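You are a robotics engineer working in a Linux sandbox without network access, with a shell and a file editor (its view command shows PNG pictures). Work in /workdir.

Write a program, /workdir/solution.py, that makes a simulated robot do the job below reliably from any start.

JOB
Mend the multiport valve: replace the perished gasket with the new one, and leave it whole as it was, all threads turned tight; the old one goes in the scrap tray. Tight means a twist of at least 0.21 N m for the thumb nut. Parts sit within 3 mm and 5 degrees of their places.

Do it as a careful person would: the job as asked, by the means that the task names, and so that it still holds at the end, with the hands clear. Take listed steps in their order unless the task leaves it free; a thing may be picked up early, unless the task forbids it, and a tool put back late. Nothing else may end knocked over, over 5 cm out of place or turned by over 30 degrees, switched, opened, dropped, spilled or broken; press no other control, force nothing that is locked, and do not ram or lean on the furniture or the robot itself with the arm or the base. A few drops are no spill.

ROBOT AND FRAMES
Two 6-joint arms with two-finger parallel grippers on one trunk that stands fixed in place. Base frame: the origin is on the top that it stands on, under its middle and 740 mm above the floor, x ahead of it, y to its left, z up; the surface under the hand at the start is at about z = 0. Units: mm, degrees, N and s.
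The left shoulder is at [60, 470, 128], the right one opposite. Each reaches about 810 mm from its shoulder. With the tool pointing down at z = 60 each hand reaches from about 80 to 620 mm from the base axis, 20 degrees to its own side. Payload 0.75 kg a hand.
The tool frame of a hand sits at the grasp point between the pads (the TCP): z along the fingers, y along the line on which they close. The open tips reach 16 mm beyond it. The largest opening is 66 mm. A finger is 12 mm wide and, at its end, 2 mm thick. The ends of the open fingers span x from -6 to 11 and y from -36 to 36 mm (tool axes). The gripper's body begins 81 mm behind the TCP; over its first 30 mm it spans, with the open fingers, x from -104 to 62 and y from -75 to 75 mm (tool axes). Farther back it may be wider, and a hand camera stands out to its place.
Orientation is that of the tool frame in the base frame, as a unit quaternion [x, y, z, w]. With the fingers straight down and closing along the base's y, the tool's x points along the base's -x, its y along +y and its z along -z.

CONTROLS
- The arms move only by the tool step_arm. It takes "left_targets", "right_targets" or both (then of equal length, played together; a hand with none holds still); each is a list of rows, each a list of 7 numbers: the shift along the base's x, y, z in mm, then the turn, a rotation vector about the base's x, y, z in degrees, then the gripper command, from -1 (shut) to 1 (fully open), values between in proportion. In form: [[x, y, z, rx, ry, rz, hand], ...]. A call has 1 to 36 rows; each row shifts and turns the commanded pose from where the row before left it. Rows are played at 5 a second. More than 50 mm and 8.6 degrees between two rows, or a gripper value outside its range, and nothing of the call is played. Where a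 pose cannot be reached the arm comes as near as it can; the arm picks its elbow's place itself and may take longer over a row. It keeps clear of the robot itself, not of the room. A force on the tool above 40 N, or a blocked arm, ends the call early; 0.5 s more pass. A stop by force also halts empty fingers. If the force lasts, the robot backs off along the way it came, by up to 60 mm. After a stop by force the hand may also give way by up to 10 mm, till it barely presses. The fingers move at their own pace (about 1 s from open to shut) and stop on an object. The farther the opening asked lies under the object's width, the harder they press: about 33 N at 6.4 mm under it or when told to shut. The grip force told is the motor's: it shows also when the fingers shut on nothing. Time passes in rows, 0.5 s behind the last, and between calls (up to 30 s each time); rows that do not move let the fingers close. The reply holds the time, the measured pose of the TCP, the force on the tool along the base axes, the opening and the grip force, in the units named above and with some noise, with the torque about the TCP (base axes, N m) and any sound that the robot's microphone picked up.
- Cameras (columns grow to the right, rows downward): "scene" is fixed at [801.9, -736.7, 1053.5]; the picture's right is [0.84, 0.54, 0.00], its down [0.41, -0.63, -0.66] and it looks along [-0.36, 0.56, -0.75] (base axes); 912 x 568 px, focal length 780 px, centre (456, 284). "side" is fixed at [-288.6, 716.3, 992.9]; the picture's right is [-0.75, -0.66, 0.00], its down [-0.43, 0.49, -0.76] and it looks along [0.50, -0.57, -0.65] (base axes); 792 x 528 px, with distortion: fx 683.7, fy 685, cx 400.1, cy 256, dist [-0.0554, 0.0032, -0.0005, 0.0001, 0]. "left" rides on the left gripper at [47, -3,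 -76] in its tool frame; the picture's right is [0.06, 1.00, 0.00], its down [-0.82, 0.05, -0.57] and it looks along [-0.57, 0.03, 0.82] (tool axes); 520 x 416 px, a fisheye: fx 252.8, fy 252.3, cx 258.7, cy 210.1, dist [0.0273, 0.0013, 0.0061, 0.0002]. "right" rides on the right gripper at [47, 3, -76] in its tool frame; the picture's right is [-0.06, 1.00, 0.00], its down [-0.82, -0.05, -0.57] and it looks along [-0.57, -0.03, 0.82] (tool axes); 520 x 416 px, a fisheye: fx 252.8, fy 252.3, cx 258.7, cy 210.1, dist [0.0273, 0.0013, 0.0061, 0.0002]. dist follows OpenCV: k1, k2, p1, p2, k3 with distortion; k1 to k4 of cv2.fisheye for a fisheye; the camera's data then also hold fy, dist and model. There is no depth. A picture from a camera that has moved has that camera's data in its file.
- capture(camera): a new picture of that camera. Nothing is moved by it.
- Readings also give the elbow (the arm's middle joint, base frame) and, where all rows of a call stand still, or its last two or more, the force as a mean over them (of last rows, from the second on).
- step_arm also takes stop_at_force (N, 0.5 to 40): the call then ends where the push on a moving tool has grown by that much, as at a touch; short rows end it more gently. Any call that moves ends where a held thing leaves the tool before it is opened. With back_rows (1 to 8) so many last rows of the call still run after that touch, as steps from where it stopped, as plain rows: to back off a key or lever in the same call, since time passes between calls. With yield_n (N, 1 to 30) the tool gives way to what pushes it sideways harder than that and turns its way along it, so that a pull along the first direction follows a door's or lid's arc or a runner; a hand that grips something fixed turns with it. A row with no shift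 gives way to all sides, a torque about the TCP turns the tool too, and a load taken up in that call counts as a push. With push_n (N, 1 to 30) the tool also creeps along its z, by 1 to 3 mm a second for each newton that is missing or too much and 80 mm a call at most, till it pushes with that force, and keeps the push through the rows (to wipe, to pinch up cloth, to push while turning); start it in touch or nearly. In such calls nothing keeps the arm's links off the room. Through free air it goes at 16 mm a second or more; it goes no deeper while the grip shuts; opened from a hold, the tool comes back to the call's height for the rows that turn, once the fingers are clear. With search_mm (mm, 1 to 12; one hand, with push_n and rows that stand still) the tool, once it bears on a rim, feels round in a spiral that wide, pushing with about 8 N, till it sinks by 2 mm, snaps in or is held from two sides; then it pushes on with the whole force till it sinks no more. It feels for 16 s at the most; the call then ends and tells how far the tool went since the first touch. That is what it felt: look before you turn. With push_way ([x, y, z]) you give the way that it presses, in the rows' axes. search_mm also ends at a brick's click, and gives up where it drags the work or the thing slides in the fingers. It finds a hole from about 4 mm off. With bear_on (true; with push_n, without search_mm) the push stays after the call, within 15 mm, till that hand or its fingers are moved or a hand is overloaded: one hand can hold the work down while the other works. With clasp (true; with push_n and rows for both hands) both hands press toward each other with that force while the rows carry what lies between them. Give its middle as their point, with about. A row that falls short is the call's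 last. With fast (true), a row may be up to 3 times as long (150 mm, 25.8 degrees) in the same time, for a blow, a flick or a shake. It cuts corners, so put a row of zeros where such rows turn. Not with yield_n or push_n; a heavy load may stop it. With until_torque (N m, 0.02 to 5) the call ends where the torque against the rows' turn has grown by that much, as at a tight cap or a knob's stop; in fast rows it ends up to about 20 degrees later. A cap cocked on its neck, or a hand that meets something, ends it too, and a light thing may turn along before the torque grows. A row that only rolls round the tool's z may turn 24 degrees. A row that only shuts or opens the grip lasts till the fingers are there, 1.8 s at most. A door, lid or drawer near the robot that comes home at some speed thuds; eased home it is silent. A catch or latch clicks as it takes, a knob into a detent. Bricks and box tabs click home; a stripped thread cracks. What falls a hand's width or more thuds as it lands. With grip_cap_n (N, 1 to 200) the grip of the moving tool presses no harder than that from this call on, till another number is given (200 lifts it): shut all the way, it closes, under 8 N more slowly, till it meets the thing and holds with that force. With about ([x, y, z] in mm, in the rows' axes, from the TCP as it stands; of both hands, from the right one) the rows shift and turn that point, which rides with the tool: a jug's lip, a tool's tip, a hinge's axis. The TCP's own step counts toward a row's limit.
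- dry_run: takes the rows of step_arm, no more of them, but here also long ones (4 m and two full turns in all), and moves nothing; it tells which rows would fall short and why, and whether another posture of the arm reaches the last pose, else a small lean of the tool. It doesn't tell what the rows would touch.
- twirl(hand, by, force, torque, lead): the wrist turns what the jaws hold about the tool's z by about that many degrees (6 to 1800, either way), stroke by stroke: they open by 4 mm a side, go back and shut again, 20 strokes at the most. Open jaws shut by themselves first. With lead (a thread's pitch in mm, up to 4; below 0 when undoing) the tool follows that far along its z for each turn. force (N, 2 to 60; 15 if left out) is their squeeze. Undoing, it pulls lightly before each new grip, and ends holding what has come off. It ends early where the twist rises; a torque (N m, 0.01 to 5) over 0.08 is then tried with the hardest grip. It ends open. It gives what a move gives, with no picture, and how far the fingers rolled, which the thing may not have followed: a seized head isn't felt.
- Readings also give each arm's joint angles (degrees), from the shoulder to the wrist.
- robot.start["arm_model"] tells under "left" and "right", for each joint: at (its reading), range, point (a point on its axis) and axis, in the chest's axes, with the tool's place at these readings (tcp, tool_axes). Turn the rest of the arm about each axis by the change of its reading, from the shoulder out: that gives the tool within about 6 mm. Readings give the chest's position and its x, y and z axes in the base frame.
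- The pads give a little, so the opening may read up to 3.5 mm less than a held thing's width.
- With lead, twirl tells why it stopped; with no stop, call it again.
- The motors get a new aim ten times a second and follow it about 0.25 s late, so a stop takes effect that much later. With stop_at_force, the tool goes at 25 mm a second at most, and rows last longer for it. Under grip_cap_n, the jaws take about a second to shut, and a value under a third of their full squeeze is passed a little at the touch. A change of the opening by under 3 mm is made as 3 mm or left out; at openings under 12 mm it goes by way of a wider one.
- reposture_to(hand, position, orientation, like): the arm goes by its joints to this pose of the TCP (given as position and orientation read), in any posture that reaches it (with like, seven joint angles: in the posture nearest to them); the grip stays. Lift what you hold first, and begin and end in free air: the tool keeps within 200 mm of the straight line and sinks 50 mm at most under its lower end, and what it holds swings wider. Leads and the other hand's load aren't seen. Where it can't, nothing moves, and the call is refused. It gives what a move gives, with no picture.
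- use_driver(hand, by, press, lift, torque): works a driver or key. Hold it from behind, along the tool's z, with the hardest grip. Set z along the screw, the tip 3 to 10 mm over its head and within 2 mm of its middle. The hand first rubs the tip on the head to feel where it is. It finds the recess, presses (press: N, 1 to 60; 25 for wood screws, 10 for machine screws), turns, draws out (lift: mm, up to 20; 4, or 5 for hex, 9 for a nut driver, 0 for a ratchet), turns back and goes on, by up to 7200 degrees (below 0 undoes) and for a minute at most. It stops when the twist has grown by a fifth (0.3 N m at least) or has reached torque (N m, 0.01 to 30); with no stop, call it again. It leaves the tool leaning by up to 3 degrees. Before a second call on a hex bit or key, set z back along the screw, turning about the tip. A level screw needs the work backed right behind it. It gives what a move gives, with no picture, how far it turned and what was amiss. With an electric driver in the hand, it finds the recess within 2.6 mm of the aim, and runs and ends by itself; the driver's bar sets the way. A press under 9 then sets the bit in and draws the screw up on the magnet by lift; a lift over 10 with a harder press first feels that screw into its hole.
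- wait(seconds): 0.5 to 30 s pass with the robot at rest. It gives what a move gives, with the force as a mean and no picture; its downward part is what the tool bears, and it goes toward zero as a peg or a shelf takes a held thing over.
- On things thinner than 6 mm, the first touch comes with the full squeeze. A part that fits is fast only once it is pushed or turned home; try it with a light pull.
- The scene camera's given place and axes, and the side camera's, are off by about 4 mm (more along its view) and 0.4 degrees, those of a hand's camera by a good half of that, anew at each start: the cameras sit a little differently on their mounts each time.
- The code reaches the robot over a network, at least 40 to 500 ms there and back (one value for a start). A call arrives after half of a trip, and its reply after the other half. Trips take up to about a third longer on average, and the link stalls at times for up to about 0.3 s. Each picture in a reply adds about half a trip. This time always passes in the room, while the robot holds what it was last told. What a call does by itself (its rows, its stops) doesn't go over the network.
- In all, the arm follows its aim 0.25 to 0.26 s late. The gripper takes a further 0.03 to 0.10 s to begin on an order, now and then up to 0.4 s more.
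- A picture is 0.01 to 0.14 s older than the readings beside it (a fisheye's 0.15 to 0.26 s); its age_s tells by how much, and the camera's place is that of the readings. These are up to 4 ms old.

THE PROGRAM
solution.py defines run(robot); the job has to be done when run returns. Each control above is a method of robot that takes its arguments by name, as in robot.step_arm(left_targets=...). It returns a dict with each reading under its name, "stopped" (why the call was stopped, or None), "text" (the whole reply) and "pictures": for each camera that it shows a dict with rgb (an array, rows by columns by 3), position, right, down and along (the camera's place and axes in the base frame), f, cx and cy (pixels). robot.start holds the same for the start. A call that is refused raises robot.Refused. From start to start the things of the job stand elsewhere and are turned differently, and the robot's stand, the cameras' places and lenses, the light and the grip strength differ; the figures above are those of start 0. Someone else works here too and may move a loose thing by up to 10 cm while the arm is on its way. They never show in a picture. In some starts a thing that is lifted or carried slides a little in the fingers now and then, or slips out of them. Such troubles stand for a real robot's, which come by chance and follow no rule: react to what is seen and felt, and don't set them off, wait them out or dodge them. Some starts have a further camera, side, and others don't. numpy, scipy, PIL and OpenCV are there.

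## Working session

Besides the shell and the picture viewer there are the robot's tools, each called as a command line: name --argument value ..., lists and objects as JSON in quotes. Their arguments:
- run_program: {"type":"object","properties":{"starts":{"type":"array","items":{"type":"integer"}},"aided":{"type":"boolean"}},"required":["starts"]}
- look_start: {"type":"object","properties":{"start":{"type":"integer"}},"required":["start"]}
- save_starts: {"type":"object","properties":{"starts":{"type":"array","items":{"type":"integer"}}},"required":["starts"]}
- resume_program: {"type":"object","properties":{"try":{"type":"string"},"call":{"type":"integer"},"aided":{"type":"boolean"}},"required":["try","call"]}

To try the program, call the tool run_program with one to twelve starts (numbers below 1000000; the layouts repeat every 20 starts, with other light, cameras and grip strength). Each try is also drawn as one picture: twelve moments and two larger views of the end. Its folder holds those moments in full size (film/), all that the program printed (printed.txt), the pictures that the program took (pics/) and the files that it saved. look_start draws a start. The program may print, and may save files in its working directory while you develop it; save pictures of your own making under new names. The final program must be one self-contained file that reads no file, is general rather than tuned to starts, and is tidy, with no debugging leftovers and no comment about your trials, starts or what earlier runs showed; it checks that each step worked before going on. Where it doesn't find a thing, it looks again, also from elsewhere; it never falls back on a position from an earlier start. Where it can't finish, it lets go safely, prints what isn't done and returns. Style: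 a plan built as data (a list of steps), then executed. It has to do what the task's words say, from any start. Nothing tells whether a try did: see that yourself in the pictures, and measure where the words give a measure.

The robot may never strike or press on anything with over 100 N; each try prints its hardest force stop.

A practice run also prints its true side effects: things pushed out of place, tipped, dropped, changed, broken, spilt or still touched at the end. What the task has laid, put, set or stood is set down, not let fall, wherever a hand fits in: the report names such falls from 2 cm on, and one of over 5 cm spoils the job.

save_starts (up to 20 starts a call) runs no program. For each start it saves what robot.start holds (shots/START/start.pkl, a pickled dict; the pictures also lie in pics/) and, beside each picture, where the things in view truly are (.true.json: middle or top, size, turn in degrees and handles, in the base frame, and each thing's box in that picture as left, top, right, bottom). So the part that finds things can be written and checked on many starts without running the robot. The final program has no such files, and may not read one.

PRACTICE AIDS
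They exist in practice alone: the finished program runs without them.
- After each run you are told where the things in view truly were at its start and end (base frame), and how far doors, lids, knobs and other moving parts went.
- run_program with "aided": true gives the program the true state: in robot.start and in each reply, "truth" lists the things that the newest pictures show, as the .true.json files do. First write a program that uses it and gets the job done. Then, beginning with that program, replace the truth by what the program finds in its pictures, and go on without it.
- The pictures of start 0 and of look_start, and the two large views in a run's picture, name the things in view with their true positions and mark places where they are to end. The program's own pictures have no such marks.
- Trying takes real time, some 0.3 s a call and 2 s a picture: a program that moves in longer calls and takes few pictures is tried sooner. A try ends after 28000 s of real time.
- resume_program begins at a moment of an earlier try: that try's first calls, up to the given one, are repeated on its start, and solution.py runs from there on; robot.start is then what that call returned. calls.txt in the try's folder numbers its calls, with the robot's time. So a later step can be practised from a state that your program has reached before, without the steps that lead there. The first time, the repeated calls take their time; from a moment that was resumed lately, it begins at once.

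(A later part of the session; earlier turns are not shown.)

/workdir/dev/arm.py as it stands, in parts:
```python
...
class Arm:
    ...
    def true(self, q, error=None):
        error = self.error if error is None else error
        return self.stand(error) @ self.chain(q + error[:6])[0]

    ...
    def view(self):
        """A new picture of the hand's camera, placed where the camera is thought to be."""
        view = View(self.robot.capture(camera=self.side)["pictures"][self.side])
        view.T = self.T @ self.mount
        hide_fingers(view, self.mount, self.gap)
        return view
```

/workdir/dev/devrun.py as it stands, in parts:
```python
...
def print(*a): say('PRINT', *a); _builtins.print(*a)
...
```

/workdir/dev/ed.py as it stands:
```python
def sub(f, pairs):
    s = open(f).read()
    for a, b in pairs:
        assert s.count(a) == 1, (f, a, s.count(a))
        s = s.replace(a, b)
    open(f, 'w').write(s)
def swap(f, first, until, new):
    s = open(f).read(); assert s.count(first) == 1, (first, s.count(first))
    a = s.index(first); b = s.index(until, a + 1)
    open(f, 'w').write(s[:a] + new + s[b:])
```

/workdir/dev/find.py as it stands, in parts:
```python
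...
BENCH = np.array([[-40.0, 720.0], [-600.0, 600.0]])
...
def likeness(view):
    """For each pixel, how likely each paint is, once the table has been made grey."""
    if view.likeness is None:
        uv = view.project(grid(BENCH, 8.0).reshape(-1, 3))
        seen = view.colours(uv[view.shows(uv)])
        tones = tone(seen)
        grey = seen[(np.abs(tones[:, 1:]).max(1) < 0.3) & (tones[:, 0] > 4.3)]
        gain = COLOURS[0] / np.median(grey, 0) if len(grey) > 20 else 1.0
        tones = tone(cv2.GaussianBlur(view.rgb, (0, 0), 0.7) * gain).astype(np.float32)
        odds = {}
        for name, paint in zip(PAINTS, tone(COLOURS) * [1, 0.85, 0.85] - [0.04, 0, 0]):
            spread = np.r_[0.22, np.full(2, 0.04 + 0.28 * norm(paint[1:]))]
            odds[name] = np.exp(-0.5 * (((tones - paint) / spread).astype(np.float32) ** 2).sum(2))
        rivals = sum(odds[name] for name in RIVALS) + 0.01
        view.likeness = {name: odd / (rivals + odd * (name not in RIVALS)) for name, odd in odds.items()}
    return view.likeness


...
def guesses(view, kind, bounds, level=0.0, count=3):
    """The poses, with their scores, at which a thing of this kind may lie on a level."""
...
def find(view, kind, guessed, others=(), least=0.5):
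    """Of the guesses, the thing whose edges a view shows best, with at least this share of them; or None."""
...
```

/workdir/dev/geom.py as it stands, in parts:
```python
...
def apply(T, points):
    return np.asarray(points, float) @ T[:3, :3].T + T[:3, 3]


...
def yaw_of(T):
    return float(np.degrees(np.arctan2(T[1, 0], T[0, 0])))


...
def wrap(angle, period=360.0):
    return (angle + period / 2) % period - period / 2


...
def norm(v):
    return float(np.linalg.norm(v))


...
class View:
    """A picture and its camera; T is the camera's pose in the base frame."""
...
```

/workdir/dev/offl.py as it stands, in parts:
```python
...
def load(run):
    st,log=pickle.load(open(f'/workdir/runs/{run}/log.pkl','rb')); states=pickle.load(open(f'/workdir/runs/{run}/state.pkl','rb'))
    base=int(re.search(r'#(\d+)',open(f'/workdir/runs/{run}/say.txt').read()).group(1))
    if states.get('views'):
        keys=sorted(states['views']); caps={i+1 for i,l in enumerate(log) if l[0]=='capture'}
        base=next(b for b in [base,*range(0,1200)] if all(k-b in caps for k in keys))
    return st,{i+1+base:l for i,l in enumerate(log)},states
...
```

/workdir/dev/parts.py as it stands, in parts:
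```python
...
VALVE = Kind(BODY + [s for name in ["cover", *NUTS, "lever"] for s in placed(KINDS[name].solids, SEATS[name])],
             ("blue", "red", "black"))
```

```bash
cd /workdir; cat dev/geom.py dev/solid.py dev/fit.py dev/hand.py | head -500
```

```text
from dataclasses import dataclass
from functools import cache, partial

import cv2
import numpy as np
from scipy.spatial.transform import Rotation


# ---------------------------------------------------------------- poses

def pose(p=(0, 0, 0), R=None):
    """A 4 x 4 pose from a place and a rotation matrix."""
    T = np.eye(4)
    T[:3, 3] = p
    if R is not None:
        T[:3, :3] = R
    return T


def turn(axis, degrees):
    return cv2.Rodrigues(np.radians(degrees) * np.eye(3)["xyz".index(axis)])[0]


def flat(x, y, z=0.0, yaw=0.0):
    """An upright pose."""
    return pose((x, y, z), turn("z", yaw))


def raised(T, height):
    return pose((0, 0, height)) @ T


def inv(T):
    return pose(-T[:3, :3].T @ T[:3, 3], T[:3, :3].T)


def apply(T, points):
    return np.asarray(points, float) @ T[:3, :3].T + T[:3, 3]


def nudge(d):
    """The pose of a six-vector: a shift in mm and a rotation vector in degrees."""
    return pose(d[:3], cv2.Rodrigues(np.radians(np.asarray(d[3:6], float)))[0])


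def twist(T):
    """The six-vector of a pose."""
    return np.r_[T[:3, 3], np.degrees(cv2.Rodrigues(T[:3, :3])[0][:, 0])]


def yaw_of(T):
    return float(np.degrees(np.arctan2(T[1, 0], T[0, 0])))


def tilt_of(T):
    return float(np.degrees(np.arccos(np.clip(T[2, 2], -1, 1))))


def wrap(angle, period=360.0):
    return (angle + period / 2) % period - period / 2


def polar(radius, degrees, z=0.0):
    return np.array([radius * np.cos(np.radians(degrees)), radius * np.sin(np.radians(degrees)), z])


def norm(v):
    return float(np.linalg.norm(v))


# ---------------------------------------------------------------- pictures

class View:
    """A picture and its camera; T is the camera's pose in the base frame."""

    def __init__(self, picture):
        self.rgb = picture["rgb"].astype(np.float32)
        self.height, self.width = self.rgb.shape[:2]
        axes = np.array([picture["right"], picture["down"], picture["along"]], float).T
        self.T = pose(picture["position"], Rotation.from_matrix(axes).as_matrix())
        self.focal = np.array([picture["f"], picture.get("fy", picture["f"])], float)
        self.centre = np.array([picture["cx"], picture["cy"]], float) - 0.5
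        self.fisheye = picture.get("model") == "fisheye"
        self.dist = np.array(picture.get("dist", np.zeros(5)), float)
        self.clear = np.ones((self.height, self.width), np.uint8)
        self.likeness = None

    def _bend(self, r):
        """The lens's factor at an angle (fisheye) or a tangent (other lenses)."""
        k, r2 = self.dist, r * r
        if self.fisheye:
            return 1 + r2 * (k[0] + r2 * (k[1] + r2 * (k[2] + r2 * k[3])))
        return 1 + r2 * (k[0] + r2 * (k[1] + r2 * k[4]))

    def pixels(self, q):
        """Pixels of points given in the camera's frame."""
        side = np.hypot(q[:, 0], q[:, 1]) + 1e-9
        r = np.arctan2(side, q[:, 2]) if self.fisheye else np.minimum(side / np.maximum(q[:, 2], 1e-6), 1.5)
        return self.centre + self.focal * q[:, :2] * (r * self._bend(r) / side)[:, None]

    def rays(self, uv):
        """Unit rays through pixels, in the camera's frame."""
        xy = (np.asarray(uv, float) - self.centre) / self.focal
        seen = np.hypot(xy[:, 0], xy[:, 1]) + 1e-9
        r = seen
        for _ in range(6):
            r = seen / self._bend(r)
        angle = r if self.fisheye else np.arctan(r)
        return np.c_[xy * (np.sin(angle) / seen)[:, None], np.cos(angle)]

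    def project(self, points):
        return self.pixels(apply(inv(self.T), np.atleast_2d(points)))

    def hide(self, points):
        """Leave out of account the part of the picture that these points span."""
        local = apply(inv(self.T), points)
        uv = self.pixels(local[local[:, 2] > 5])
        if len(uv):
            cv2.fillConvexPoly(self.clear, cv2.convexHull(np.round(uv).astype(np.int32)), 0)

    def colours(self, uv, image=None):
        uv = np.asarray(uv, np.float32)
        grid = uv.reshape(len(uv), -1, 2)
        image = self.rgb if image is None else image
        out = cv2.remap(image, grid, None, cv2.INTER_LINEAR, borderMode=cv2.BORDER_REPLICATE)
        return out.reshape(uv.shape[:-1] + image.shape[2:])

    def shows(self, uv):
        """Which pixels lie in the picture and are not hidden by the hand."""
        u, v = np.round(uv[..., 0]).astype(int), np.round(uv[..., 1]).astype(int)
        inside = (u >= 2) & (u < self.width - 2) & (v >= 2) & (v < self.height - 2)
        return inside & (self.clear[np.clip(v, 0, self.height - 1), np.clip(u, 0, self.width - 1)] > 0)
from geom import *


# ---------------------------------------------------------------- solid models

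PAINT = {"table": (140, 143, 145), "plate": (180, 180, 180), "beige": (178, 165, 138),
         "black": (54, 56, 58), "blue": (52, 98, 185), "red": (192, 46, 42), "brass": (185, 135, 35),
         "steel": (190, 190, 190), "card": (165, 118, 76), "white": (225, 222, 210),
         "worn": (136, 116, 84), "pit": (68, 61, 50), "paper": (182, 177, 168)}
PAINTS = list(PAINT)
COLOURS = np.array(list(PAINT.values()), float)


def tube(paint, radius, z0, z1, at=(0, 0), bore=0.0, frame=np.eye(4), edges=True):
    """A cylinder, solid or bored, along the z of its frame."""
    return (True, frame @ pose((at[0], at[1], (z0 + z1) / 2)), (radius, bore, (z1 - z0) / 2), paint, edges)


def prism(paint, corners, z0, z1, frame=np.eye(4), edges=True):
    """An upright prism on a convex polygon, whose corners go round to the left."""
    corners = np.array(corners, float)
    middle = corners.mean(0)
    return (False, frame @ pose((*middle, (z0 + z1) / 2)), (corners - middle, (z1 - z0) / 2), paint, edges)


def block(paint, xs, ys, zs, frame=np.eye(4), edges=True):
    return prism(paint, [(xs[0], ys[0]), (xs[1], ys[0]), (xs[1], ys[1]), (xs[0], ys[1])], *zs, frame, edges)


def cast(solids, eye, rays):
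    """Distance, paint and normal of what each ray meets first; the table lies at z = 0."""
    count = len(rays)
    far = np.where(rays[:, 2] < -1e-3, -eye[2] / np.minimum(rays[:, 2], -1e-3), 1e5)
    paint = np.zeros(count, int)
    normal = np.tile([0.0, 0.0, 1.0], (count, 1))
    for round_, T, size, colour, _ in solids:
        to = T[:3, 3] - eye
        reach2 = size[-1] ** 2 + (size[0] ** 2 if round_ else (size[0] ** 2).sum(1).max())
        along = rays @ to
        near = np.flatnonzero(to @ to - along ** 2 <= reach2)
        if not len(near):
            continue
        o, d = -to @ T[:3, :3], rays[near] @ T[:3, :3]
        d = np.where(np.abs(d) < 1e-9, 1e-9, d)
        t, n = _hit_tube(o, d, *size) if round_ else _hit_prism(o, d, *size)
        first = (t > 0) & (t < far[near])
        near = near[first]
        far[near], paint[near], normal[near] = t[first], PAINTS.index(colour), n[first] @ T[:3, :3].T
    return far, paint, normal


def _normals(corners):
    sides = (np.roll(corners, -1, 0) - corners)[:, ::-1] * [1, -1]
    return sides / np.linalg.norm(sides, axis=1)[:, None]


def _hit_prism(o, d, corners, half):
    sides = _normals(corners)
    faces = np.vstack([np.c_[sides, np.zeros(len(sides))], [0, 0, 1], [0, 0, -1]])
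    rate = d @ faces.T + 1e-12
    t = (np.r_[(sides * corners).sum(1), half, half] - faces @ o) / rate
    enter, leave = np.where(rate < 0, t, -np.inf), np.where(rate > 0, t, np.inf)
    return np.where(enter.max(1) <= leave.min(1), enter.max(1), np.inf), faces[enter.argmax(1)]


def _hit_tube(o, d, radius, bore, half):
    t = (-np.sign(d[:, 2]) * half - o[2]) / d[:, 2]
    r = np.hypot(*(o[:2] + t[:, None] * d[:, :2]).T)
    t = np.where((r <= radius) & (r >= bore), t, np.inf)
    n = -np.sign(d) * [0, 0, 1]
    a, b = (d[:, :2] ** 2).sum(1), d[:, :2] @ o[:2]
    for wall, side in ((radius, -1), (bore, 1)):
        if wall > 0:
            disc = b * b - a * (o[:2] @ o[:2] - wall ** 2)
            tw = (-b + side * np.sqrt(np.maximum(disc, 0))) / a
            p = o + tw[:, None] * d
            hit = (disc > 0) & (np.abs(p[:, 2]) <= half) & (tw > 0) & (tw < t)
            t = np.where(hit, tw, t)
            n[hit] = -side * p[hit] * [1, 1, 0] / wall
    return t, n


def outline(solids, eye, step):
    """Points and tangents, about step mm apart, on the solids' edges as seen from eye."""
    points, tangents = [], []
    for round_, T, size, _, edges in solids:
        if not edges:
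            continue
        p, t = [], []

        def line(a, b):
            n = max(1, int(norm(b - a) / step + 0.37))
            p.append(a + (b - a) * ((np.arange(n) + 0.5) / n)[:, None])
            t.append(np.tile((b - a) / norm(b - a), (n, 1)))

        if round_:
            radius, bore, half = size
            o = (eye - T[:3, 3]) @ T[:3, :3]
            for r in (radius, bore) if bore else (radius,):
                a = np.linspace(0, 2 * np.pi, max(8, int(2 * np.pi * r / step + 0.37)), endpoint=False)
                for z in (half, -half):
                    p.append(np.c_[r * np.cos(a), r * np.sin(a), np.full(len(a), z)])
                    t.append(np.c_[-np.sin(a), np.cos(a), np.zeros(len(a))])
            spread = np.degrees(np.arccos(min(1.0, radius / (norm(o[:2]) + 1e-9))))
            for side in (-spread, spread):
                a = np.degrees(np.arctan2(o[1], o[0])) + side
                line(polar(radius, a, -half), polar(radius, a, half))
        else:
            corners, half = size
            for a, b in zip(corners, np.roll(corners, -1, 0)):
                line(np.r_[a, half], np.r_[b, half])
                if half > 0.2:
                    line(np.r_[a, -half], np.r_[b, -half])
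                    line(np.r_[a, -half], np.r_[a, half])
        points.append(apply(T, np.vstack(p)))
        tangents.append(np.vstack(t) @ T[:3, :3].T)
    return np.vstack(points), np.vstack(tangents)


def distance(solids, points):
    """How far each point is from the nearest of the solids; below 0 inside."""
    nearest = np.full(len(points), np.inf)
    for round_, T, size, _, _ in solids:
        p = (points - T[:3, 3]) @ T[:3, :3]
        if round_:
            r = np.hypot(p[:, 0], p[:, 1])
            side = np.maximum(r - size[0], size[1] - r) if size[1] else r - size[0]
        else:
            sides = _normals(size[0])
            side = (p[:, :2] @ sides.T - (sides * size[0]).sum(1)).max(1)
        end = np.abs(p[:, 2]) - size[-1]
        nearest = np.minimum(nearest, np.where((side > 0) & (end > 0), np.hypot(side, end), np.maximum(side, end)))
    return nearest


def shade(paint, normal):
    """The colour to expect of a surface: upright faces are darker than those that face up."""
    return COLOURS[paint] * (0.68 + 0.32 * normal[:, 2:3])


def placed(solids, T):
    return [(round_, T @ local, *rest) for round_, local, *rest in solids]
from solid import *


# ---------------------------------------------------------------- fitting models to pictures

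OPPONENT = np.array([[1, 1, 1], [1, 0, -1], [1, -2, 1]]) * np.array([[1 / 3], [0.9], [0.5]])


def tone(rgb):
    """Log brightness and two log colour ratios; their steps don't depend on light or colour cast."""
    return np.log(np.maximum(rgb, 0) + 14.0) @ OPPONENT.T


class Thing:
    """A model at a pose. doubt: how far off the pose may be, along and about the axes of a pivot in its frame."""

    def __init__(self, solids, T, doubt=None, edges=True, pivot=np.eye(4)):
        self.solids, self.T, self.pivot = solids, T.copy(), pivot
        self.edges = edges and any(solid[4] for solid in solids)
        self.doubt = None if doubt is None else np.array(doubt, float)
        self.due, self.seen, self.support = 0.0, 0, 0.0  # edge points that should show, that do, and the share


class Edges:
    """The model edges that a view should show, with the colours expected on their two sides."""

    def __init__(self, view, things, spacing=4.0):
        eye, to_camera = view.T[:3, 3], inv(view.T)
        world = [s for thing in things for s in placed(thing.solids, thing.T)]
        points, tangents, owner = [], [], []
        for k, thing in enumerate(things):
            if thing.edges:
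                away = max(norm(thing.T[:3, 3] + thing.T[:3, :3] @ thing.solids[-1][1][:3, 3] - eye), 60.0)
                p, t = outline(placed(thing.solids, thing.T), eye, spacing * away / view.focal[0])
                points.append(p), tangents.append(t), owner.append(np.full(len(p), k))
        points, tangents, owner = np.vstack(points), np.vstack(tangents), np.concatenate(owner)
        q = apply(to_camera, points)
        uv = view.pixels(q)
        way = view.pixels(apply(to_camera, points + 0.05 * tangents)) - uv
        length = np.linalg.norm(way, axis=1)
        away = np.linalg.norm(q, axis=1)
        normal = way[:, ::-1] * [1, -1] / (length[:, None] + 1e-12)
        keep = (q[:, 2] > 5) & (length * away / view.focal[0] > 0.012)
        keep &= view.shows(uv + 3 * normal) & view.shows(uv - 3 * normal)
        keep[keep] = cast(world, eye, (points[keep] - eye) / away[keep, None])[0] > away[keep] - 0.25
        index = np.flatnonzero(keep)
        sides = np.vstack([uv[index] + s * normal[index] for s in (-2.0, -0.4, 0.4, 2.0)])
        _, paint, facing = cast(world, eye, view.rays(sides) @ view.T[:3, :3].T)
        far_a, a, b, far_b = np.split(tone(shade(paint, facing)), 4)
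        size = np.linalg.norm(b - a, axis=1)
        clean = np.linalg.norm(far_a - a, axis=1) + np.linalg.norm(far_b - b, axis=1) < 0.45 * size
        good = (size > 0.12) & clean
        index = index[good]
        self.points, self.uv, self.normal, self.owner = points[index], uv[index], normal[index], owner[index]
        self.step = (far_b - far_a)[good]

    def response(self, before, after):
        """From 0 to 1: how like the expected step the one from before to after is.

        Shadows change brightness, so that counts less where there is a change of hue to go by.
        """
        weights = np.ones_like(self.step)
        weights[:, 0] = np.hypot(1, np.linalg.norm(self.step[:, 1:], axis=1) / 0.25).clip(1, 2) ** -1
        step, d = self.step * weights, (after - before) * weights[:, None]
        size = np.linalg.norm(step, axis=1)[:, None]
        along = np.einsum("nkc,nc->nk", d, step) / size
        across = np.sqrt(np.maximum((d * d).sum(2) - along ** 2, 0))
        return np.clip((along - 0.7 * across) / (0.5 * size + 0.04), 0, 1)

    def match(self, view, reach):
        """For each edge point, how far along its normal the picture's edge lies, and a weight."""
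        offsets = np.arange(-reach - 3, reach + 3.01, 0.5)
        line = self.uv[:, None] + offsets[None, :, None] * self.normal[:, None]
        across = self.normal[:, None, ::-1] * [1, -1]
        rgb = sum(view.colours(line + k * across) for k in (-1.0, 0.0, 1.0)) / 3
        tones = tone(rgb)
        before, after = (tones[:, 1:-11] + tones[:, 2:-10]) / 2, (tones[:, 10:-2] + tones[:, 11:-1]) / 2
        like = self.response(before, after) * view.shows(line[:, 6:-6])
        change = rgb[:, 10:-2] - rgb[:, 2:-10]
        change /= np.linalg.norm(change, axis=2, keepdims=True) + 1e-6
        slopes = [((rgb[:, 7 + k:len(offsets) - 5 + k] - rgb[:, 5 + k:len(offsets) - 7 + k]) * change).sum(2)
                  for k in (-1, 0, 1)]
        peak = (slopes[1] >= slopes[0]) & (slopes[1] > slopes[2]) & (slopes[1] > 1.5)
        middle = offsets[6:-6]
        score = like * peak * (1 - 0.5 * (middle / (reach + 0.5)) ** 2) * slopes[1].clip(0) ** 0.25
        rows, best = np.arange(len(score)), score.argmax(1)
        lo, mid, hi = (s[rows, best] for s in slopes)
        fine = 0.25 * (hi - lo) / np.maximum(2 * mid - lo - hi, 1e-6)
        weight = np.where(score[rows, best] > 0, like[rows, best] * np.clip(mid / 12, 0, 1), 0)
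        return middle[best] + np.clip(fine, -0.5, 0.5), weight


def fit(view, things, doubt=None, reaches=(6, 4, 2.5, 2), pivot=np.eye(4), spacing=4.0):
    """Move the camera (by doubt, about pivot in its frame) and the doubtful things onto the picture's edges."""
    loose = [k for k, thing in enumerate(things) if thing.doubt is not None]
    doubts = np.concatenate([np.full(6, 1e-6) if doubt is None else np.array(doubt, float)]
                            + [things[k].doubt for k in loose]).clip(1e-6)
    home = [view.T @ pivot] + [things[k].T @ things[k].pivot for k in loose]
    x, back = np.zeros(len(doubts)), inv(pivot)
    info = np.diag(doubts ** -2.0)
    for reach in reaches:
        edges = Edges(view, things, spacing)
        if len(edges.uv) < 8:
            return None
        offset, weight = edges.match(view, reach)
        goal = (edges.uv * edges.normal).sum(1) + offset
        mine = [edges.owner == k for k in loose]
        local = [apply(inv(things[k].T @ things[k].pivot), edges.points[m]) for k, m in zip(loose, mine)]

        def misfit(x):
            points = edges.points.copy()
            for j, m in enumerate(mine):
                points[m] = apply(home[j + 1] @ nudge(x[6 * j + 6:6 * j + 12]), local[j])
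            uv = view.pixels(apply(inv(home[0] @ nudge(x[:6]) @ back), points))
            return (uv * edges.normal).sum(1) - goal

        r = misfit(x)
        J = np.zeros((len(r), len(x)))
        for i in np.flatnonzero(doubts > 1e-5):
            J[:, i] = (misfit(x + 0.01 * np.eye(len(x))[i]) - r) / 0.01
        dx = np.zeros(len(x))
        for scale in np.geomspace(reach, max(0.25 * reach, 0.6), 6):
            w = weight / (1 + ((r + J @ dx) / scale) ** 2) ** 2 / max(scale, 1.0) ** 2
            info = J.T @ (J * w[:, None]) + np.diag(doubts ** -2.0)
            dx = -np.linalg.solve(info, J.T @ (w * r) + x / doubts ** 2)
        x = x + dx
        view.T = home[0] @ nudge(x[:6]) @ back
        for j, k in enumerate(loose):
            things[k].T = home[j + 1] @ nudge(x[6 * j + 6:6 * j + 12]) @ inv(things[k].pivot)
    edges.miss, edges.weight = r + J @ dx, weight
    agree = (np.abs(edges.miss) < 1.0) & (weight > 0.15)
    contrast = np.minimum(np.linalg.norm(edges.step, axis=1) / 0.6, 1) ** 2
    view.covariance = np.linalg.inv(info)[:6, :6]
    for k, thing in enumerate(things):
        mine = edges.owner == k
        thing.due, thing.seen = contrast[mine].sum(), int(agree[mine].sum())
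        thing.support = contrast[mine & agree].sum() / max(thing.due, 1.0)
    return edges
from fit import *


# ---------------------------------------------------------------- the hand in its own camera

FINGER_EDGES = np.array([[[9.8, -0.18, 16.45], [0.12, 0.08, 15.79]],
                         [[-2.74, -0.42, 11.48], [-22.38, -5.89, -42.95]],
                         [[9.54, -4.4, 11.18], [17.03, -20.26, -25.8]]])
FINGER_SHAPE = np.array([[18.6, -23.6, -33.0], [9.2, -2.4, 16.6], [10.2, 0.1, 16.6], [-1.0, 0.2, 16.0],
                         [-26.0, -6.7, -53.0], [-22.0, -6.0, -80.0]])


def mount_of(side):
    """The hand camera's nominal pose in the tool frame."""
    s = 1 if side == "right" else -1
    axes = np.array([[-0.0602 * s, -0.8168, -0.5738], [0.9982, -0.0493 * s, -0.0346 * s], [0.0, -0.5748, 0.8183]])
    return pose((47.0, 2.85 * s, -75.6), Rotation.from_matrix(axes).as_matrix())


def hide_fingers(view, mount, gap):
    """Mark the fingers, the hand and the dark rim of the lens as hiding the picture."""
    view.clear[:] = 0
    cv2.circle(view.clear, tuple(int(c) for c in view.centre), int(1.1 * view.focal[0]), 1, -1)
    view.clear[385:] = 0
    t = np.linspace(0, 1, 8)[:, None, None]
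    shape = (FINGER_SHAPE[:-1] * (1 - t) + FINGER_SHAPE[1:] * t).transpose(1, 0, 2).reshape(-1, 3)
    for side, rim in ((1, -50), (-1, view.width + 50)):
        uv = view.pixels(apply(inv(mount), (shape - [0, gap / 2, 0]) * [1, side, 1]))
        corners = [[uv[-1, 0], 500], [rim, 500], [rim, uv[0, 1] - 6]]
        polygon = np.round(np.vstack([uv, corners])).astype(np.int32)
        cv2.fillPoly(view.clear, [polygon], 0)
        cv2.polylines(view.clear, [polygon], True, 0, 3)


def finger_edges(view, gap, mount):
    """Points on the fingers' edges in the camera's frame, and the edges' outward normals in the picture."""
    t = np.linspace(0.1, 0.9, 16)[:, None, None]
    line = (FINGER_EDGES[:, 0] * (1 - t) + FINGER_EDGES[:, 1] * t).reshape(-1, 3) - [0, gap / 2, 0]
    ahead = line + 0.002 * np.tile(FINGER_EDGES[:, 1] - FINGER_EDGES[:, 0], (16, 1))
    points, ahead = (apply(inv(mount), np.vstack([p, p * [1, -1, 1]])) for p in (line, ahead))
    way = view.pixels(ahead) - view.pixels(points)
    outward = np.r_[np.tile([1, 1, -1], 16), np.tile([-1, -1, 1], 16)]
    return points, way[:, ::-1] * [1, -1] * (outward / np.linalg.norm(way, axis=1))[:, None]


def fit_mount(shots, mount):
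    """The hand camera's true pose in the tool frame, and the share of the fingers' edges that bear it out.

    Shots are pairs of a view and the fingers' gap in it. A search over all likely shifts comes before the fine fit.
    """
    shifts, score = np.reshape(np.meshgrid(*[np.arange(-8, 8.1, 0.8)] * 3), (3, -1)).T, 0.0
    for view, gap in shots:
        points, normal = finger_edges(view, gap, mount)
        uv = view.pixels((points - shifts[:, None]).reshape(-1, 3)).reshape(len(shifts), -1, 2)
        light = np.log(view.rgb.mean(2) + 15)
        score += np.clip(view.colours(uv + 2 * normal, light) - view.colours(uv - 2 * normal, light), -0.05, 0.15).mean(1)
    doubt, x = np.array([2.5, 2.5, 2.5, 0.1, 0.1, 0.15]), np.r_[shifts[score.argmax()], 0, 0, 0]
    for reach in (4, 3, 2):
        rows, offsets = [], np.arange(-reach - 3, reach + 3.01, 0.5)
        for view, gap in shots:
            points, normal = finger_edges(view, gap, mount @ nudge(x))
            uv = view.pixels(points)
            grey = view.colours(uv[:, None] + offsets[None, :, None] * normal[:, None]).mean(2)
            slope, inner, outer = grey[:, 2:] - grey[:, :-2], grey[:, :-12], grey[:, 12:]
            k, best = np.arange(len(uv)), (slope[:, 5:-5] / (inner + 15) ** 1.5).argmax(1)
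            lo, mid, hi = (slope[k, best + j] for j in (4, 5, 6))
            miss = -offsets[6:-6][best] - np.clip(0.25 * (hi - lo) / np.maximum(2 * mid - lo - hi, 1e-6), -0.5, 0.5)
            J = [((view.pixels(apply(inv(nudge(0.01 * e)), points)) - uv) * normal).sum(1) / 0.01 for e in np.eye(6)]
            rows.append(np.c_[np.array(J).T, miss][(outer[k, best] > 1.15 * inner[k, best]) & (mid > 3)])
        rows, dx = np.vstack(rows), np.zeros(6)
        J, miss = rows[:, :6], rows[:, 6]
        for scale in np.geomspace(reach, max(0.15 * reach, 0.4), 8):
            w = 1 / (1 + ((miss + J @ dx) / scale) ** 2) ** 2 / max(scale, 0.7) ** 2
            dx = -np.linalg.solve(J.T @ (J * w[:, None]) + np.diag(doubt ** -2), J.T @ (w * miss) + x / doubt ** 2)
        x = x + dx
    return mount @ nudge(x), (np.abs(miss + J @ dx) < 0.7).sum() / (96 * len(shots))
```

```bash
cd /workdir/dev; export OMP_NUM_THREADS=1; python3 - <<'E'
from ed import *
sub('find.py',[("""for name, odd in odds.items()}
""","""for name, odd in odds.items()}
        view.likeness["worn"] = odds["worn"] / (rivals + odds["worn"] + odds["beige"])
""")])
E
cat t44.py | head -40; ls /workdir/shots | tr '\n' ' '; ls -la /tmp/c43.pkl; cat harness.py devrun.py
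```

```text
# all hypotheses of the upright and tilted search on the cases of t43
from sim_look import *
from t43 import TRUE
import find as F
def mk(o):
    d=o['d']; v=View(o['pic']); v.T=d['T']@d['mount']; hide_fingers(v,d['mount'],d['gap'])
    m=Mechanic.__new__(Mechanic); m.arms=[]; m.room=Room([]); m.parts=m.room.parts; m.body=m.parts['body']
    for n,(T,s) in d['parts'].items(): m.parts[n].T,m.parts[n].state=T.copy(),s
    m.view=v; return m,m.parts[o['name']]
def err(o,T):
    t=o['truth']; c=apply(T,TRUE[o['name']][1])-o['off']; tl=tilt_of(T); tt=t['tilt']
    if 'gasket' in o['name']: tt=min(tt,180-tt); tl=min(tl,180-tl)
    return norm(c-t['centre']),tl-tt
def one(o):
    m,p=mk(o); v=m.view; kind=p.kind; t0=time.time()
    aim=np.array(o['truth']['centre'],float)+o['off']+[30,-20,0]
    known=[x for x in m.known() if x is not p]; others=[Thing(x.kind.solids,x.T,None,False) for x in known]
    for x in m.room.standing(p):
        if x.kind is kind or x.name=='leaflet': v.hide(apply(x.T,x.kind.shell))
    g=guesses(v,kind,aim[:2,None]+[-170,170],0)
    if norm(aim[:2]-m.body.T[:2,3])<130: g+=guesses(v,kind,m.body.T[:2,3:]+[-90,90],80,2)
    F.TRIED.clear(); find(v,kind,g,others); a=list(F.TRIED); F.TRIED.clear()
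    for T,_ in g: find(v,kind,tilted(v,kind,T),others,True)
    def d(t):
        ps=painted(v,kind,t.T[None,:3,3],t.T[None,:3,:3])[0]; e=err(o,t.T)
        return (t.support*(t.seen>=20)+.5*ps,f'{t.seen}/{t.support:.2f} p{ps:.2f} e{e[0]:.0f},{e[1]:.0f}')
    A=sorted(map(d,a))[::-1]; B=sorted(map(d,F.TRIED))[::-1]
    return f"{o['run'][1:].replace('_start',':')}:{o['c']} {o['name'][:5]} t{o['truth']['tilt']} {norm(aim-v.T[:3,3]):.0f}mm U[{A[0][1] if A else ''}] T[{' | '.join(b[1] for b in B[:2])}] {time.time()-t0:.0f}s"
if __name__=='__main__':
    from multiprocessing import Pool
    cs=[o for o in pickle.load(open('/tmp/c43.pkl','rb')) if o['name'] not in NUTS and eval(sys.argv[1])]
    print('\n'.join(Pool(2).map(one,cs,1)))
0 1 10 11 12 13 14 15 16 17 18 19 2 20 21 22 23 24 25 26 27 28 29 3 30 31 32 33 34 35 36 37 38 39 4 5 6 7 8 9 -rw-r--r-- 1 agent agent 67848285 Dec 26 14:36 /tmp/c43.pkl


# DEV harness
import pickle as _pickle, builtins as _builtins, traceback as _tb
np.set_printoptions(suppress=True, precision=1, linewidth=200)
_LOG, _TXT = [], []
def say(*a):
    _TXT.append(' '.join(f'{x:.2f}' if isinstance(x, float) else str(x) for x in a))
class Spy:
    def __init__(s, robot):
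        s.__dict__.update(r=robot, start=robot.start, Refused=robot.Refused, n=0, truth=robot.start.get('truth'), time=robot.start.get('time_s', 0))
    def __getattr__(s, name):
        def f(**k):
            try:
                r = getattr(s.r, name)(**k)
            except s.r.Refused as e:
                say('REFUSED', name, e); raise
            s.n += 1
            if r.get('truth') is not None: s.truth = r['truth']
            s.time = r.get('time_s', s.time)
            _LOG.append((name, k, r))
            if name not in ('capture', 'dry_run'):
                extra = [l for l in r['text'].split('\n') if l.split(':')[0] not in _KEYS and 'allow' not in l and 'mean force' not in l and not l.startswith('truth')]
                if extra or r['stopped']: say(f'  #{s.n} t={s.time}', name, extra, 'STOPPED ' + str(r['stopped']) if r['stopped'] else '')
            return r
        return f
_KEYS = {'time_s', 'chest position', 'chest axes'} | {h + '_' + k for h in ('left', 'right') for k in ('position', 'orientation', 'force', 'torque', 'finger_gap', 'finger_force', 'joint angles', 'elbow')}
def dump(robot, state=None):
    _pickle.dump((robot.start, _LOG), open('log.pkl', 'wb'))
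    open('say.txt', 'w').write('\n'.join(_TXT) + '\n')
    if state is not None: _pickle.dump(state, open('state.pkl', 'wb'))

import signal as _signal
class _Watchdog(BaseException): pass
def _bark(*a):
    _signal.alarm(20); raise _Watchdog('watchdog')
def watchdog(seconds):
    try:
        _signal.signal(_signal.SIGALRM, _bark); _signal.alarm(seconds)
    except ValueError:
        import threading, os
        t = threading.Timer(seconds, lambda: os._exit(3)); t.daemon = True; t.start()


# DEV runner
import time as _time, copy as _copy
TRUE = {'lever': ('selector lever', (-26, 0, 10)), 'cover': ('valve cover', (18, 0, 25)), 'rotor': ('valve rotor', (0, 0, 33)),
        'old gasket': ('perished gasket', (0, 0, 4)), 'new gasket': ('new gasket', (0, 0, 4)), 'tray': ('scrap tray', (0, 0, 16)),
        'leaflet': ('leaflet', (0, 0, 133)), **{n: ('thumb nut', (0, 0, 23)) for n in NUTS}}
_ROBOT = None
def truth_of(part, T=None):
    if not _ROBOT.truth or part.name not in TRUE: return ''
    name, off = TRUE[part.name]; T = part.T if T is None else T; c = apply(T, off)
    ts = sorted((t for t in _ROBOT.truth if t['name'] == name), key=lambda t: norm(np.array(t['centre']) - c))
    if not ts: return 'unseen'
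    t = ts[0]; return f"true {[int(x) for x in t['centre']]} y{wrap(t['yaw'] + 90):.0f} t{t['tilt']} err {c - np.array(t['centre'])}"
def _n(): return f'#{_ROBOT.n + BASE} t={_ROBOT.time:.0f}'
_VIEWS = {}
def note_view(job, arm):
    _VIEWS[_ROBOT.n + BASE] = dict(side=arm.side, T=arm.T, mount=arm.mount, gap=arm.gap, load=arm.load.name if arm.load else None, parts={n: (p.T.copy(), p.state) for n, p in job.parts.items()})
def note_look(job, arm, things, shift, before, target):
    say(_n(), 'look', arm.side, 'arm', twist(inv(before) @ arm.T), ' '.join(f'{p.name}:{t.seen}/{t.support:.2f}' for p, t in things.items() if t.seen or p in (target, arm.load)))
    for p in (target, arm.load):
        if p in things: say('      ', p.name, 'moved', twist(inv(p.T) @ shift @ things[p].T), 'at', (shift @ things[p].T)[:3, 3], f'y{yaw_of(things[p].T):.0f} t{tilt_of(things[p].T):.1f}', truth_of(p, shift @ things[p].T))
def note_spot(job, part, thing):
    say(_n(), 'spot', part.name, *((thing.T[:3, 3], f'y{yaw_of(thing.T):.0f} t{tilt_of(thing.T):.0f}', thing.seen, thing.support, thing.score, truth_of(part, thing.T)) if thing else ('none',)))
def note_arm(job, arm, what, part):
    say(_n(), what, part.name, arm.side, 'T', arm.T[:3, 3], f'head {heading(arm.T):.0f} lean {180 - tilt_of(arm.T):.0f}', 'q', arm.q.round(0), 'gap', arm.gap)
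def note_sink(job, arm, goal, height):
    d = arm.T @ arm.hold
    say(_n(), f'   sink {height:.1f}', d[:3, 3] - goal[:3, 3], 'F', arm.reply[arm.side + '_force'])
def note_swing(sp, shut, stopped):
    a = sp.arm
    say(_n(), f'   swing {"shut" if shut else "open"} yaw {sp.yaw:.0f} turns {sp.nut.turns:.2f} tq {-a.wrist_torque:.2f}', 'off', gap_between(a.T @ pose((0, 0, 6.5)), sp.pose(sp.yaw, sp.nut.turns) @ pose((0, 0, 6.5))), 'gap', a.gap, 'F', a.reply[a.side + '_force'], 'STOP' if stopped else '')
def _freeze(m):
    d = dict(busy=m.busy.side if m.busy else None, floor=(m.room.floor.bare.astype(np.float16), m.room.floor.paper.astype(np.float16)),
             parts={n: {k: v for k, v in p.__dict__.items() if k != 'kind'} for n, p in m.parts.items()},
             arms=[{k: (v.name if k == 'load' and v else v) for k, v in a.__dict__.items() if k not in ('robot', 'reply')} for a in m.arms])
    return _copy.deepcopy(d)
def _thaw(robot, d):
    m = Mechanic.__new__(Mechanic); m.robot = robot; m.arms = []
    for ad in d['arms']:
        a = Arm.__new__(Arm); a.__dict__.update(ad); a.robot = robot; m.arms.append(a)
        if 'left_position' in robot.start: a.read(robot.start)
    m.room = Room(m.arms); m.parts = m.room.parts; m.body = m.parts['body']
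    m.room.floor.bare, m.room.floor.paper = (x.astype(np.float32) for x in d['floor'])
    for n, pd in d['parts'].items(): m.parts[n].__dict__.update(pd)
    for a in m.arms: a.load = m.parts[a.load] if a.load else None
    m.busy = next((a for a in m.arms if a.side == d['busy']), None)
    return m
def print(*a): say('PRINT', *a); _builtins.print(*a)
BASE = 0
_RNG = np.random.default_rng(); _travel = Mechanic.travel; _DROPPED = set(); _STEP = [0]
def _dropping(self, arm, q):
    if not (DROP and arm.load and _STEP[0] not in _DROPPED and _RNG.random() < DROP.get(arm.load.name.rstrip(' 123'), 0)):
        return _travel(self, arm, q)
    _DROPPED.add(_STEP[0]); path = self.room.route(arm, q); k = int(_RNG.integers(1, len(path) + 1))
    aim = arm.command(arm.q + arm.lag); rows = []
    for j, p in enumerate(path[:k + 3] + path[-1:] * max(0, k + 3 - len(path))):
        new = arm.command(p); step = gap_between(aim, new); aim = new; n = int(max(norm(step[:3]) / 49, norm(step[3:]) / 8.5)) + 1
        rows += [[*map(float, step / n), -1.0 if j < k else (arm.load.kind.width + 9) / 33 - 1]] * n
    for j in range(0, len(rows), 36): arm.read(arm.robot.step_arm(**{arm.side + '_targets': rows[j:j + 36]}))
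    arm.lag = np.zeros(6); arm.grip(0.0)
    say(_n(), 'INJECT', arm.load.name, k, len(path), (arm.T @ arm.hold)[:3, 3], 'gap', arm.gap)
    raise Trouble('injected')
Mechanic.travel = _dropping
def run(robot):
    global _ROBOT, BASE
    watchdog(LIMIT); robot = _ROBOT = Spy(robot); states, first, t0 = {}, 0, _time.time()
    try:
        if RESUME:
            states = _pickle.load(open(f'/workdir/runs/{RESUME[0]}/state.pkl', 'rb')); first = RESUME[1]
            BASE = states[first]['call']; m = _thaw(robot, states[first]); states = {k: v for k, v in states.items() if isinstance(k, int) and k <= first}
            if PATCH:
                BASE = PATCH[0]; d = _pickle.load(open(f'/workdir/runs/{RESUME[0]}/state.pkl', 'rb'))['views'][PATCH[1]]
                for n, (T, s) in d['parts'].items(): m.parts[n].T, m.parts[n].state = T, s
                a = m.busy = next(a for a in m.arms if a.side == d['side'])
                a.load = m.parts[d['load']]; a.hold = inv(d['T']) @ a.load.T; a.grasp = inv(a.hold); a.opening = a.told = 0.0; a.lag = np.zeros(6)
                m.recover()
        else: m = Mechanic(robot)
        for k in range(first, min(LAST + 1, len(PLAN))):
            states[k] = dict(_freeze(m), call=robot.n + BASE); step = PLAN[k]; _STEP[0] = k
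            say(f'==== step {k} {step[0].__name__} {step[1:]} {_n()} real {_time.time() - t0:.0f} cpu {_time.process_time():.0f}')
            if not m.attempt(*step):
                m.give_up(); print('Not done from step', k); break
            if k == 0: say('V', m.body.T[:3, 3], yaw_of(m.body.T), 'leaflet', m.parts['leaflet'].state, m.room.floor.score, yaw_of(m.parts['leaflet'].T), truth_of(m.parts['leaflet']), [a.error for a in m.arms])
        else:
            states[k + 1] = dict(_freeze(m), call=robot.n + BASE); print('reached the end', _n(), f'real {_time.time() - t0:.0f}')
    except BaseException:
        say(_tb.format_exc()); _builtins.print('CRASH')
    finally:
        _signal.alarm(0); states['end'] = dict(_freeze(m), call=robot.n + BASE); states['views'] = _VIEWS; dump(robot, states)
```

```bash
cd /workdir/dev; export OMP_NUM_THREADS=1; python3 - <<'E'
import json,glob
print(glob.glob('/workdir/shots/0/pics/*'))
print(json.dumps(json.load(open('/workdir/shots/0/pics/000_scene.true.json')))[:900])
E
head -20 sim_look.py
```

```text
['/workdir/shots/0/pics/000_scene.png', '/workdir/shots/0/pics/000_left.json', '/workdir/shots/0/pics/000_left.png', '/workdir/shots/0/pics/000_side.true.json', '/workdir/shots/0/pics/000_scene.json', '/workdir/shots/0/pics/000_scene.true.json', '/workdir/shots/0/pics/000_right.true.json', '/workdir/shots/0/pics/000_right.png', '/workdir/shots/0/pics/000_left.true.json', '/workdir/shots/0/pics/000_side.json', '/workdir/shots/0/pics/000_right.json', '/workdir/shots/0/pics/000_side.png']
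{"time_s": 0.0, "things": [{"name": "new gasket", "centre": [360.0, 193.0, 16.0], "size": [103.0, 103.0, 8.0], "yaw": -106.0, "tilt": 0, "foot_top_z": [12.0, 20.0], "box": [500, 222, 556, 264]}, {"name": "valve cover", "centre": [308.0, 0.0, 100.0], "size": [173.0, 154.0, 50.0], "yaw": -90.0, "tilt": 0, "foot_top_z": [75.0, 125.0], "box": [388, 232, 487, 299]}, {"name": "thumb nut", "centre": [374.0, 0.0, 104.0], "size": [29.0, 28.0, 46.0], "yaw": -90.0, "tilt": 0, "foot_top_z": [81.0, 127.0], "box": [472, 263, 491, 292]}, {"name": "thumb nut", "centre": [255.0, 76.0, 104.0], "size": [29.0, 28.0, 46.0], "yaw": -90.0, "tilt": 0, "foot_top_z": [81.0, 127.0], "box": [437, 209, 454, 235]}, {"name": "thumb nut", "centre": [254.0, -76.0, 104.0], "size": [29.0, 28.0, 46.0], "yaw": -90.0, "tilt": 0, "foot_top_z": [81.0, 127.0], "box": [384, 263, 403, 292]}, {"name": "selector lever", "centre": [
from offl import *
import job, time
from job import *
LOG=[]
job.say=lambda *a: LOG.append(' '.join(f'{x:.2f}' if isinstance(x,float) else str(x) for x in a))
for n in ('note_view','note_look','note_spot','note_arm','note_sink','note_swing'): setattr(job,n,lambda *a: None)
class Fake(Arm):
    T=None
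    def learn(s,*a): pass
    def view(s): return s._v
_C={}
def setup(run,c,step=None):
    if run not in _C: _C.clear(); _C[run]=load(run)
    st,log,states=_C[run]; v,d=view_at(log,states,c)
    S=states[max(k for k in states if isinstance(k,int) and states[k]['call']<c)]
    m=Mechanic.__new__(Mechanic); m.arms=[]
    for ad in S['arms']:
        a=Fake.__new__(Fake); a.__dict__.update(ad); a.load=None; a.limits[4,0]=CROOK; m.arms.append(a)
    m.room=Room(m.arms); m.parts=m.room.parts; m.body=m.parts['body']
    m.room.floor.bare,m.room.floor.paper=(x.astype(np.float32) for x in S['floor'])
```

```bash
cd /workdir/dev; export OMP_NUM_THREADS=1; cat > t49.py <<'E'
from sim_look import *
import json, pickle
def one(s):
    st=pickle.load(open(f'/workdir/shots/{s}/start.pkl','rb')); out=[]
    tr=[t for t in json.load(open(f'/workdir/shots/{s}/pics/000_scene.true.json'))['things'] if t['name']=='valve cover'][0]
    for cam in ('scene','side'):
        if cam in st['pictures']:
            v=View(st['pictures'][cam]); t=find(v,VALVE,guesses(v,VALVE,BENCH))
            out.append(f"{cam[:2]} "+(f"{t.seen}/{t.support:.2f} s{t.score:.2f} e{norm((apply(t.T,(18,0,0))-tr['centre'])[:2]):.0f},{wrap(yaw_of(t.T)-90-tr['yaw']):.0f}" if t else 'NONE'))
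    return f'{s}: '+' '.join(out)
if __name__=='__main__':
    from multiprocessing import Pool
    print(' | '.join(Pool(2).map(one,range(40),1)))
E
time python3 t49.py
```

```text
0: sc 305/0.80 s0.56 e3,0 si 272/0.77 s0.44 e7,-0 | 1: sc 195/0.75 s0.43 e9,-0 si 313/0.82 s0.50 e4,0 | 2: sc 407/0.76 s0.55 e8,0 si 171/0.72 s0.51 e7,-0 | 3: sc 537/0.84 s0.55 e3,-0 si 378/0.88 s0.58 e4,-0 | 4: sc 415/0.82 s0.61 e1,-0 si 268/0.80 s0.51 e5,0 | 5: sc 331/0.86 s0.53 e7,-0 si 204/0.83 s0.50 e11,-0 | 6: sc 383/0.83 s0.51 e12,-0 si 200/0.82 s0.46 e4,-0 | 7: sc 219/0.68 s0.45 e9,-0 si 365/0.89 s0.60 e5,-0 | 8: sc 410/0.80 s0.44 e13,0 si 217/0.79 s0.44 e11,-0 | 9: sc 342/0.82 s0.52 e13,-0 si 364/0.80 s0.46 e2,-0 | 10: sc 371/0.79 s0.48 e4,0 si 199/0.81 s0.49 e3,0 | 11: sc 288/0.69 s0.54 e1,0 si 321/0.84 s0.52 e4,0 | 12: sc 337/0.81 s0.52 e23,1 si 137/0.83 s0.45 e5,-0 | 13: sc 217/0.73 s0.45 e4,0 si 240/0.75 s0.54 e10,0 | 14: sc 292/0.74 s0.43 e2,-0 si 429/0.83 s0.47 e4,-0 | 15: sc 245/0.76 s0.44 e10,0 si 402/0.83 s0.52 e1,-0 | 16: sc 252/0.79 s0.50 e9,-0 si 415/0.83 s0.43 e1,0 | 17: sc 218/0.78 s0.39 e5,0 si 273/0.73 s0.44 e14,0 | 18: sc 304/0.79 s0.56 e4,0 si 202/0.81 s0.51 e2,0 | 19: sc 246/0.80 s0.47 e6,-0 si 355/0.68 s0.48 e4,0 | 20: sc 402/0.85 s0.59 e4,0 si 344/0.87 s0.73 e6,-0 | 21: sc 424/0.80 s0.43 e7,0 si 359/0.81 s0.45 e3,0 | 22: sc 392/0.78 s0.50 e6,0 si 167/0.70 s0.48 e6,-0 | 23: sc 360/0.76 s0.52 e7,-0 si 272/0.79 s0.57 e13,-0 | 24: sc 304/0.81 s0.54 e12,-0 si 144/0.83 s0.45 e14,-0 | 25: sc 301/0.80 s0.64 e3,0 si 183/0.87 s0.56 e4,0 | 26: sc 472/0.84 s0.50 e3,0 si 373/0.84 s0.49 e2,-0 | 27: sc 468/0.83 s0.45 e9,-0 si 283/0.84 s0.55 e2,0 | 28: sc 314/0.80 s0.52 e10,-0 si 316/0.79 s0.49 e5,-0 | 29: sc 469/0.82 s0.45 e5,-0 si 196/0.76 s0.43 e2,0 | 30: sc 344/0.73 s0.52 e2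,0 si 162/0.69 s0.40 e13,-0 | 31: sc 313/0.80 s0.56 e10,-0 si 400/0.76 s0.46 e8,0 | 32: sc 418/0.82 s0.53 e8,0 si 315/0.81 s0.60 e4,0 | 33: sc 350/0.81 s0.43 e7,0 si 331/0.86 s0.54 e6,0 | 34: sc 230/0.72 s0.48 e14,-0 si 354/0.83 s0.50 e4,0 | 35: sc 401/0.81 s0.45 e12,-0 si 310/0.85 s0.54 e5,-0 | 36: sc 419/0.82 s0.57 e5,-0 si 190/0.86 s0.51 e3,-0 | 37: sc 401/0.86 s0.57 e4,-0 si 490/0.82 s0.41 e4,-0 | 38: sc 462/0.83 s0.57 e8,0 si 310/0.81 s0.56 e2,-0 | 39: sc 255/0.68 s0.57 e4,-0 si 320/0.83 s0.65 e2,0
real	1m51.309s
user	3m32.053s
sys	0m0.559s
```

```bash
cd /workdir/dev; export OMP_NUM_THREADS=1; time python3 t47.py True hide
```

```text
good 0 
bad 7 38:11:309 old g t157 82/0.58 s0.30 e118,-19 z68 a | 38:11:313 old g t157 75/0.53 s0.30 e120,-19 z69 a | 38:11:317 old g t157 73/0.76 s0.30 e121,-22 z68 a | 38:7:316 old g t0 25/0.63 s0.30 e27,1 z68 a | 38:7:318 old g t0 23/0.68 s0.30 e26,2 z68 a | 38:7:365 new g t0 28/0.75 s0.30 e20,0 z69 a | 38:7:422 lever t4 23/0.72 s0.47 e151,-1 z5 l
none 112 
real	1m53.839s
user	3m32.426s
sys	0m10.935s
```

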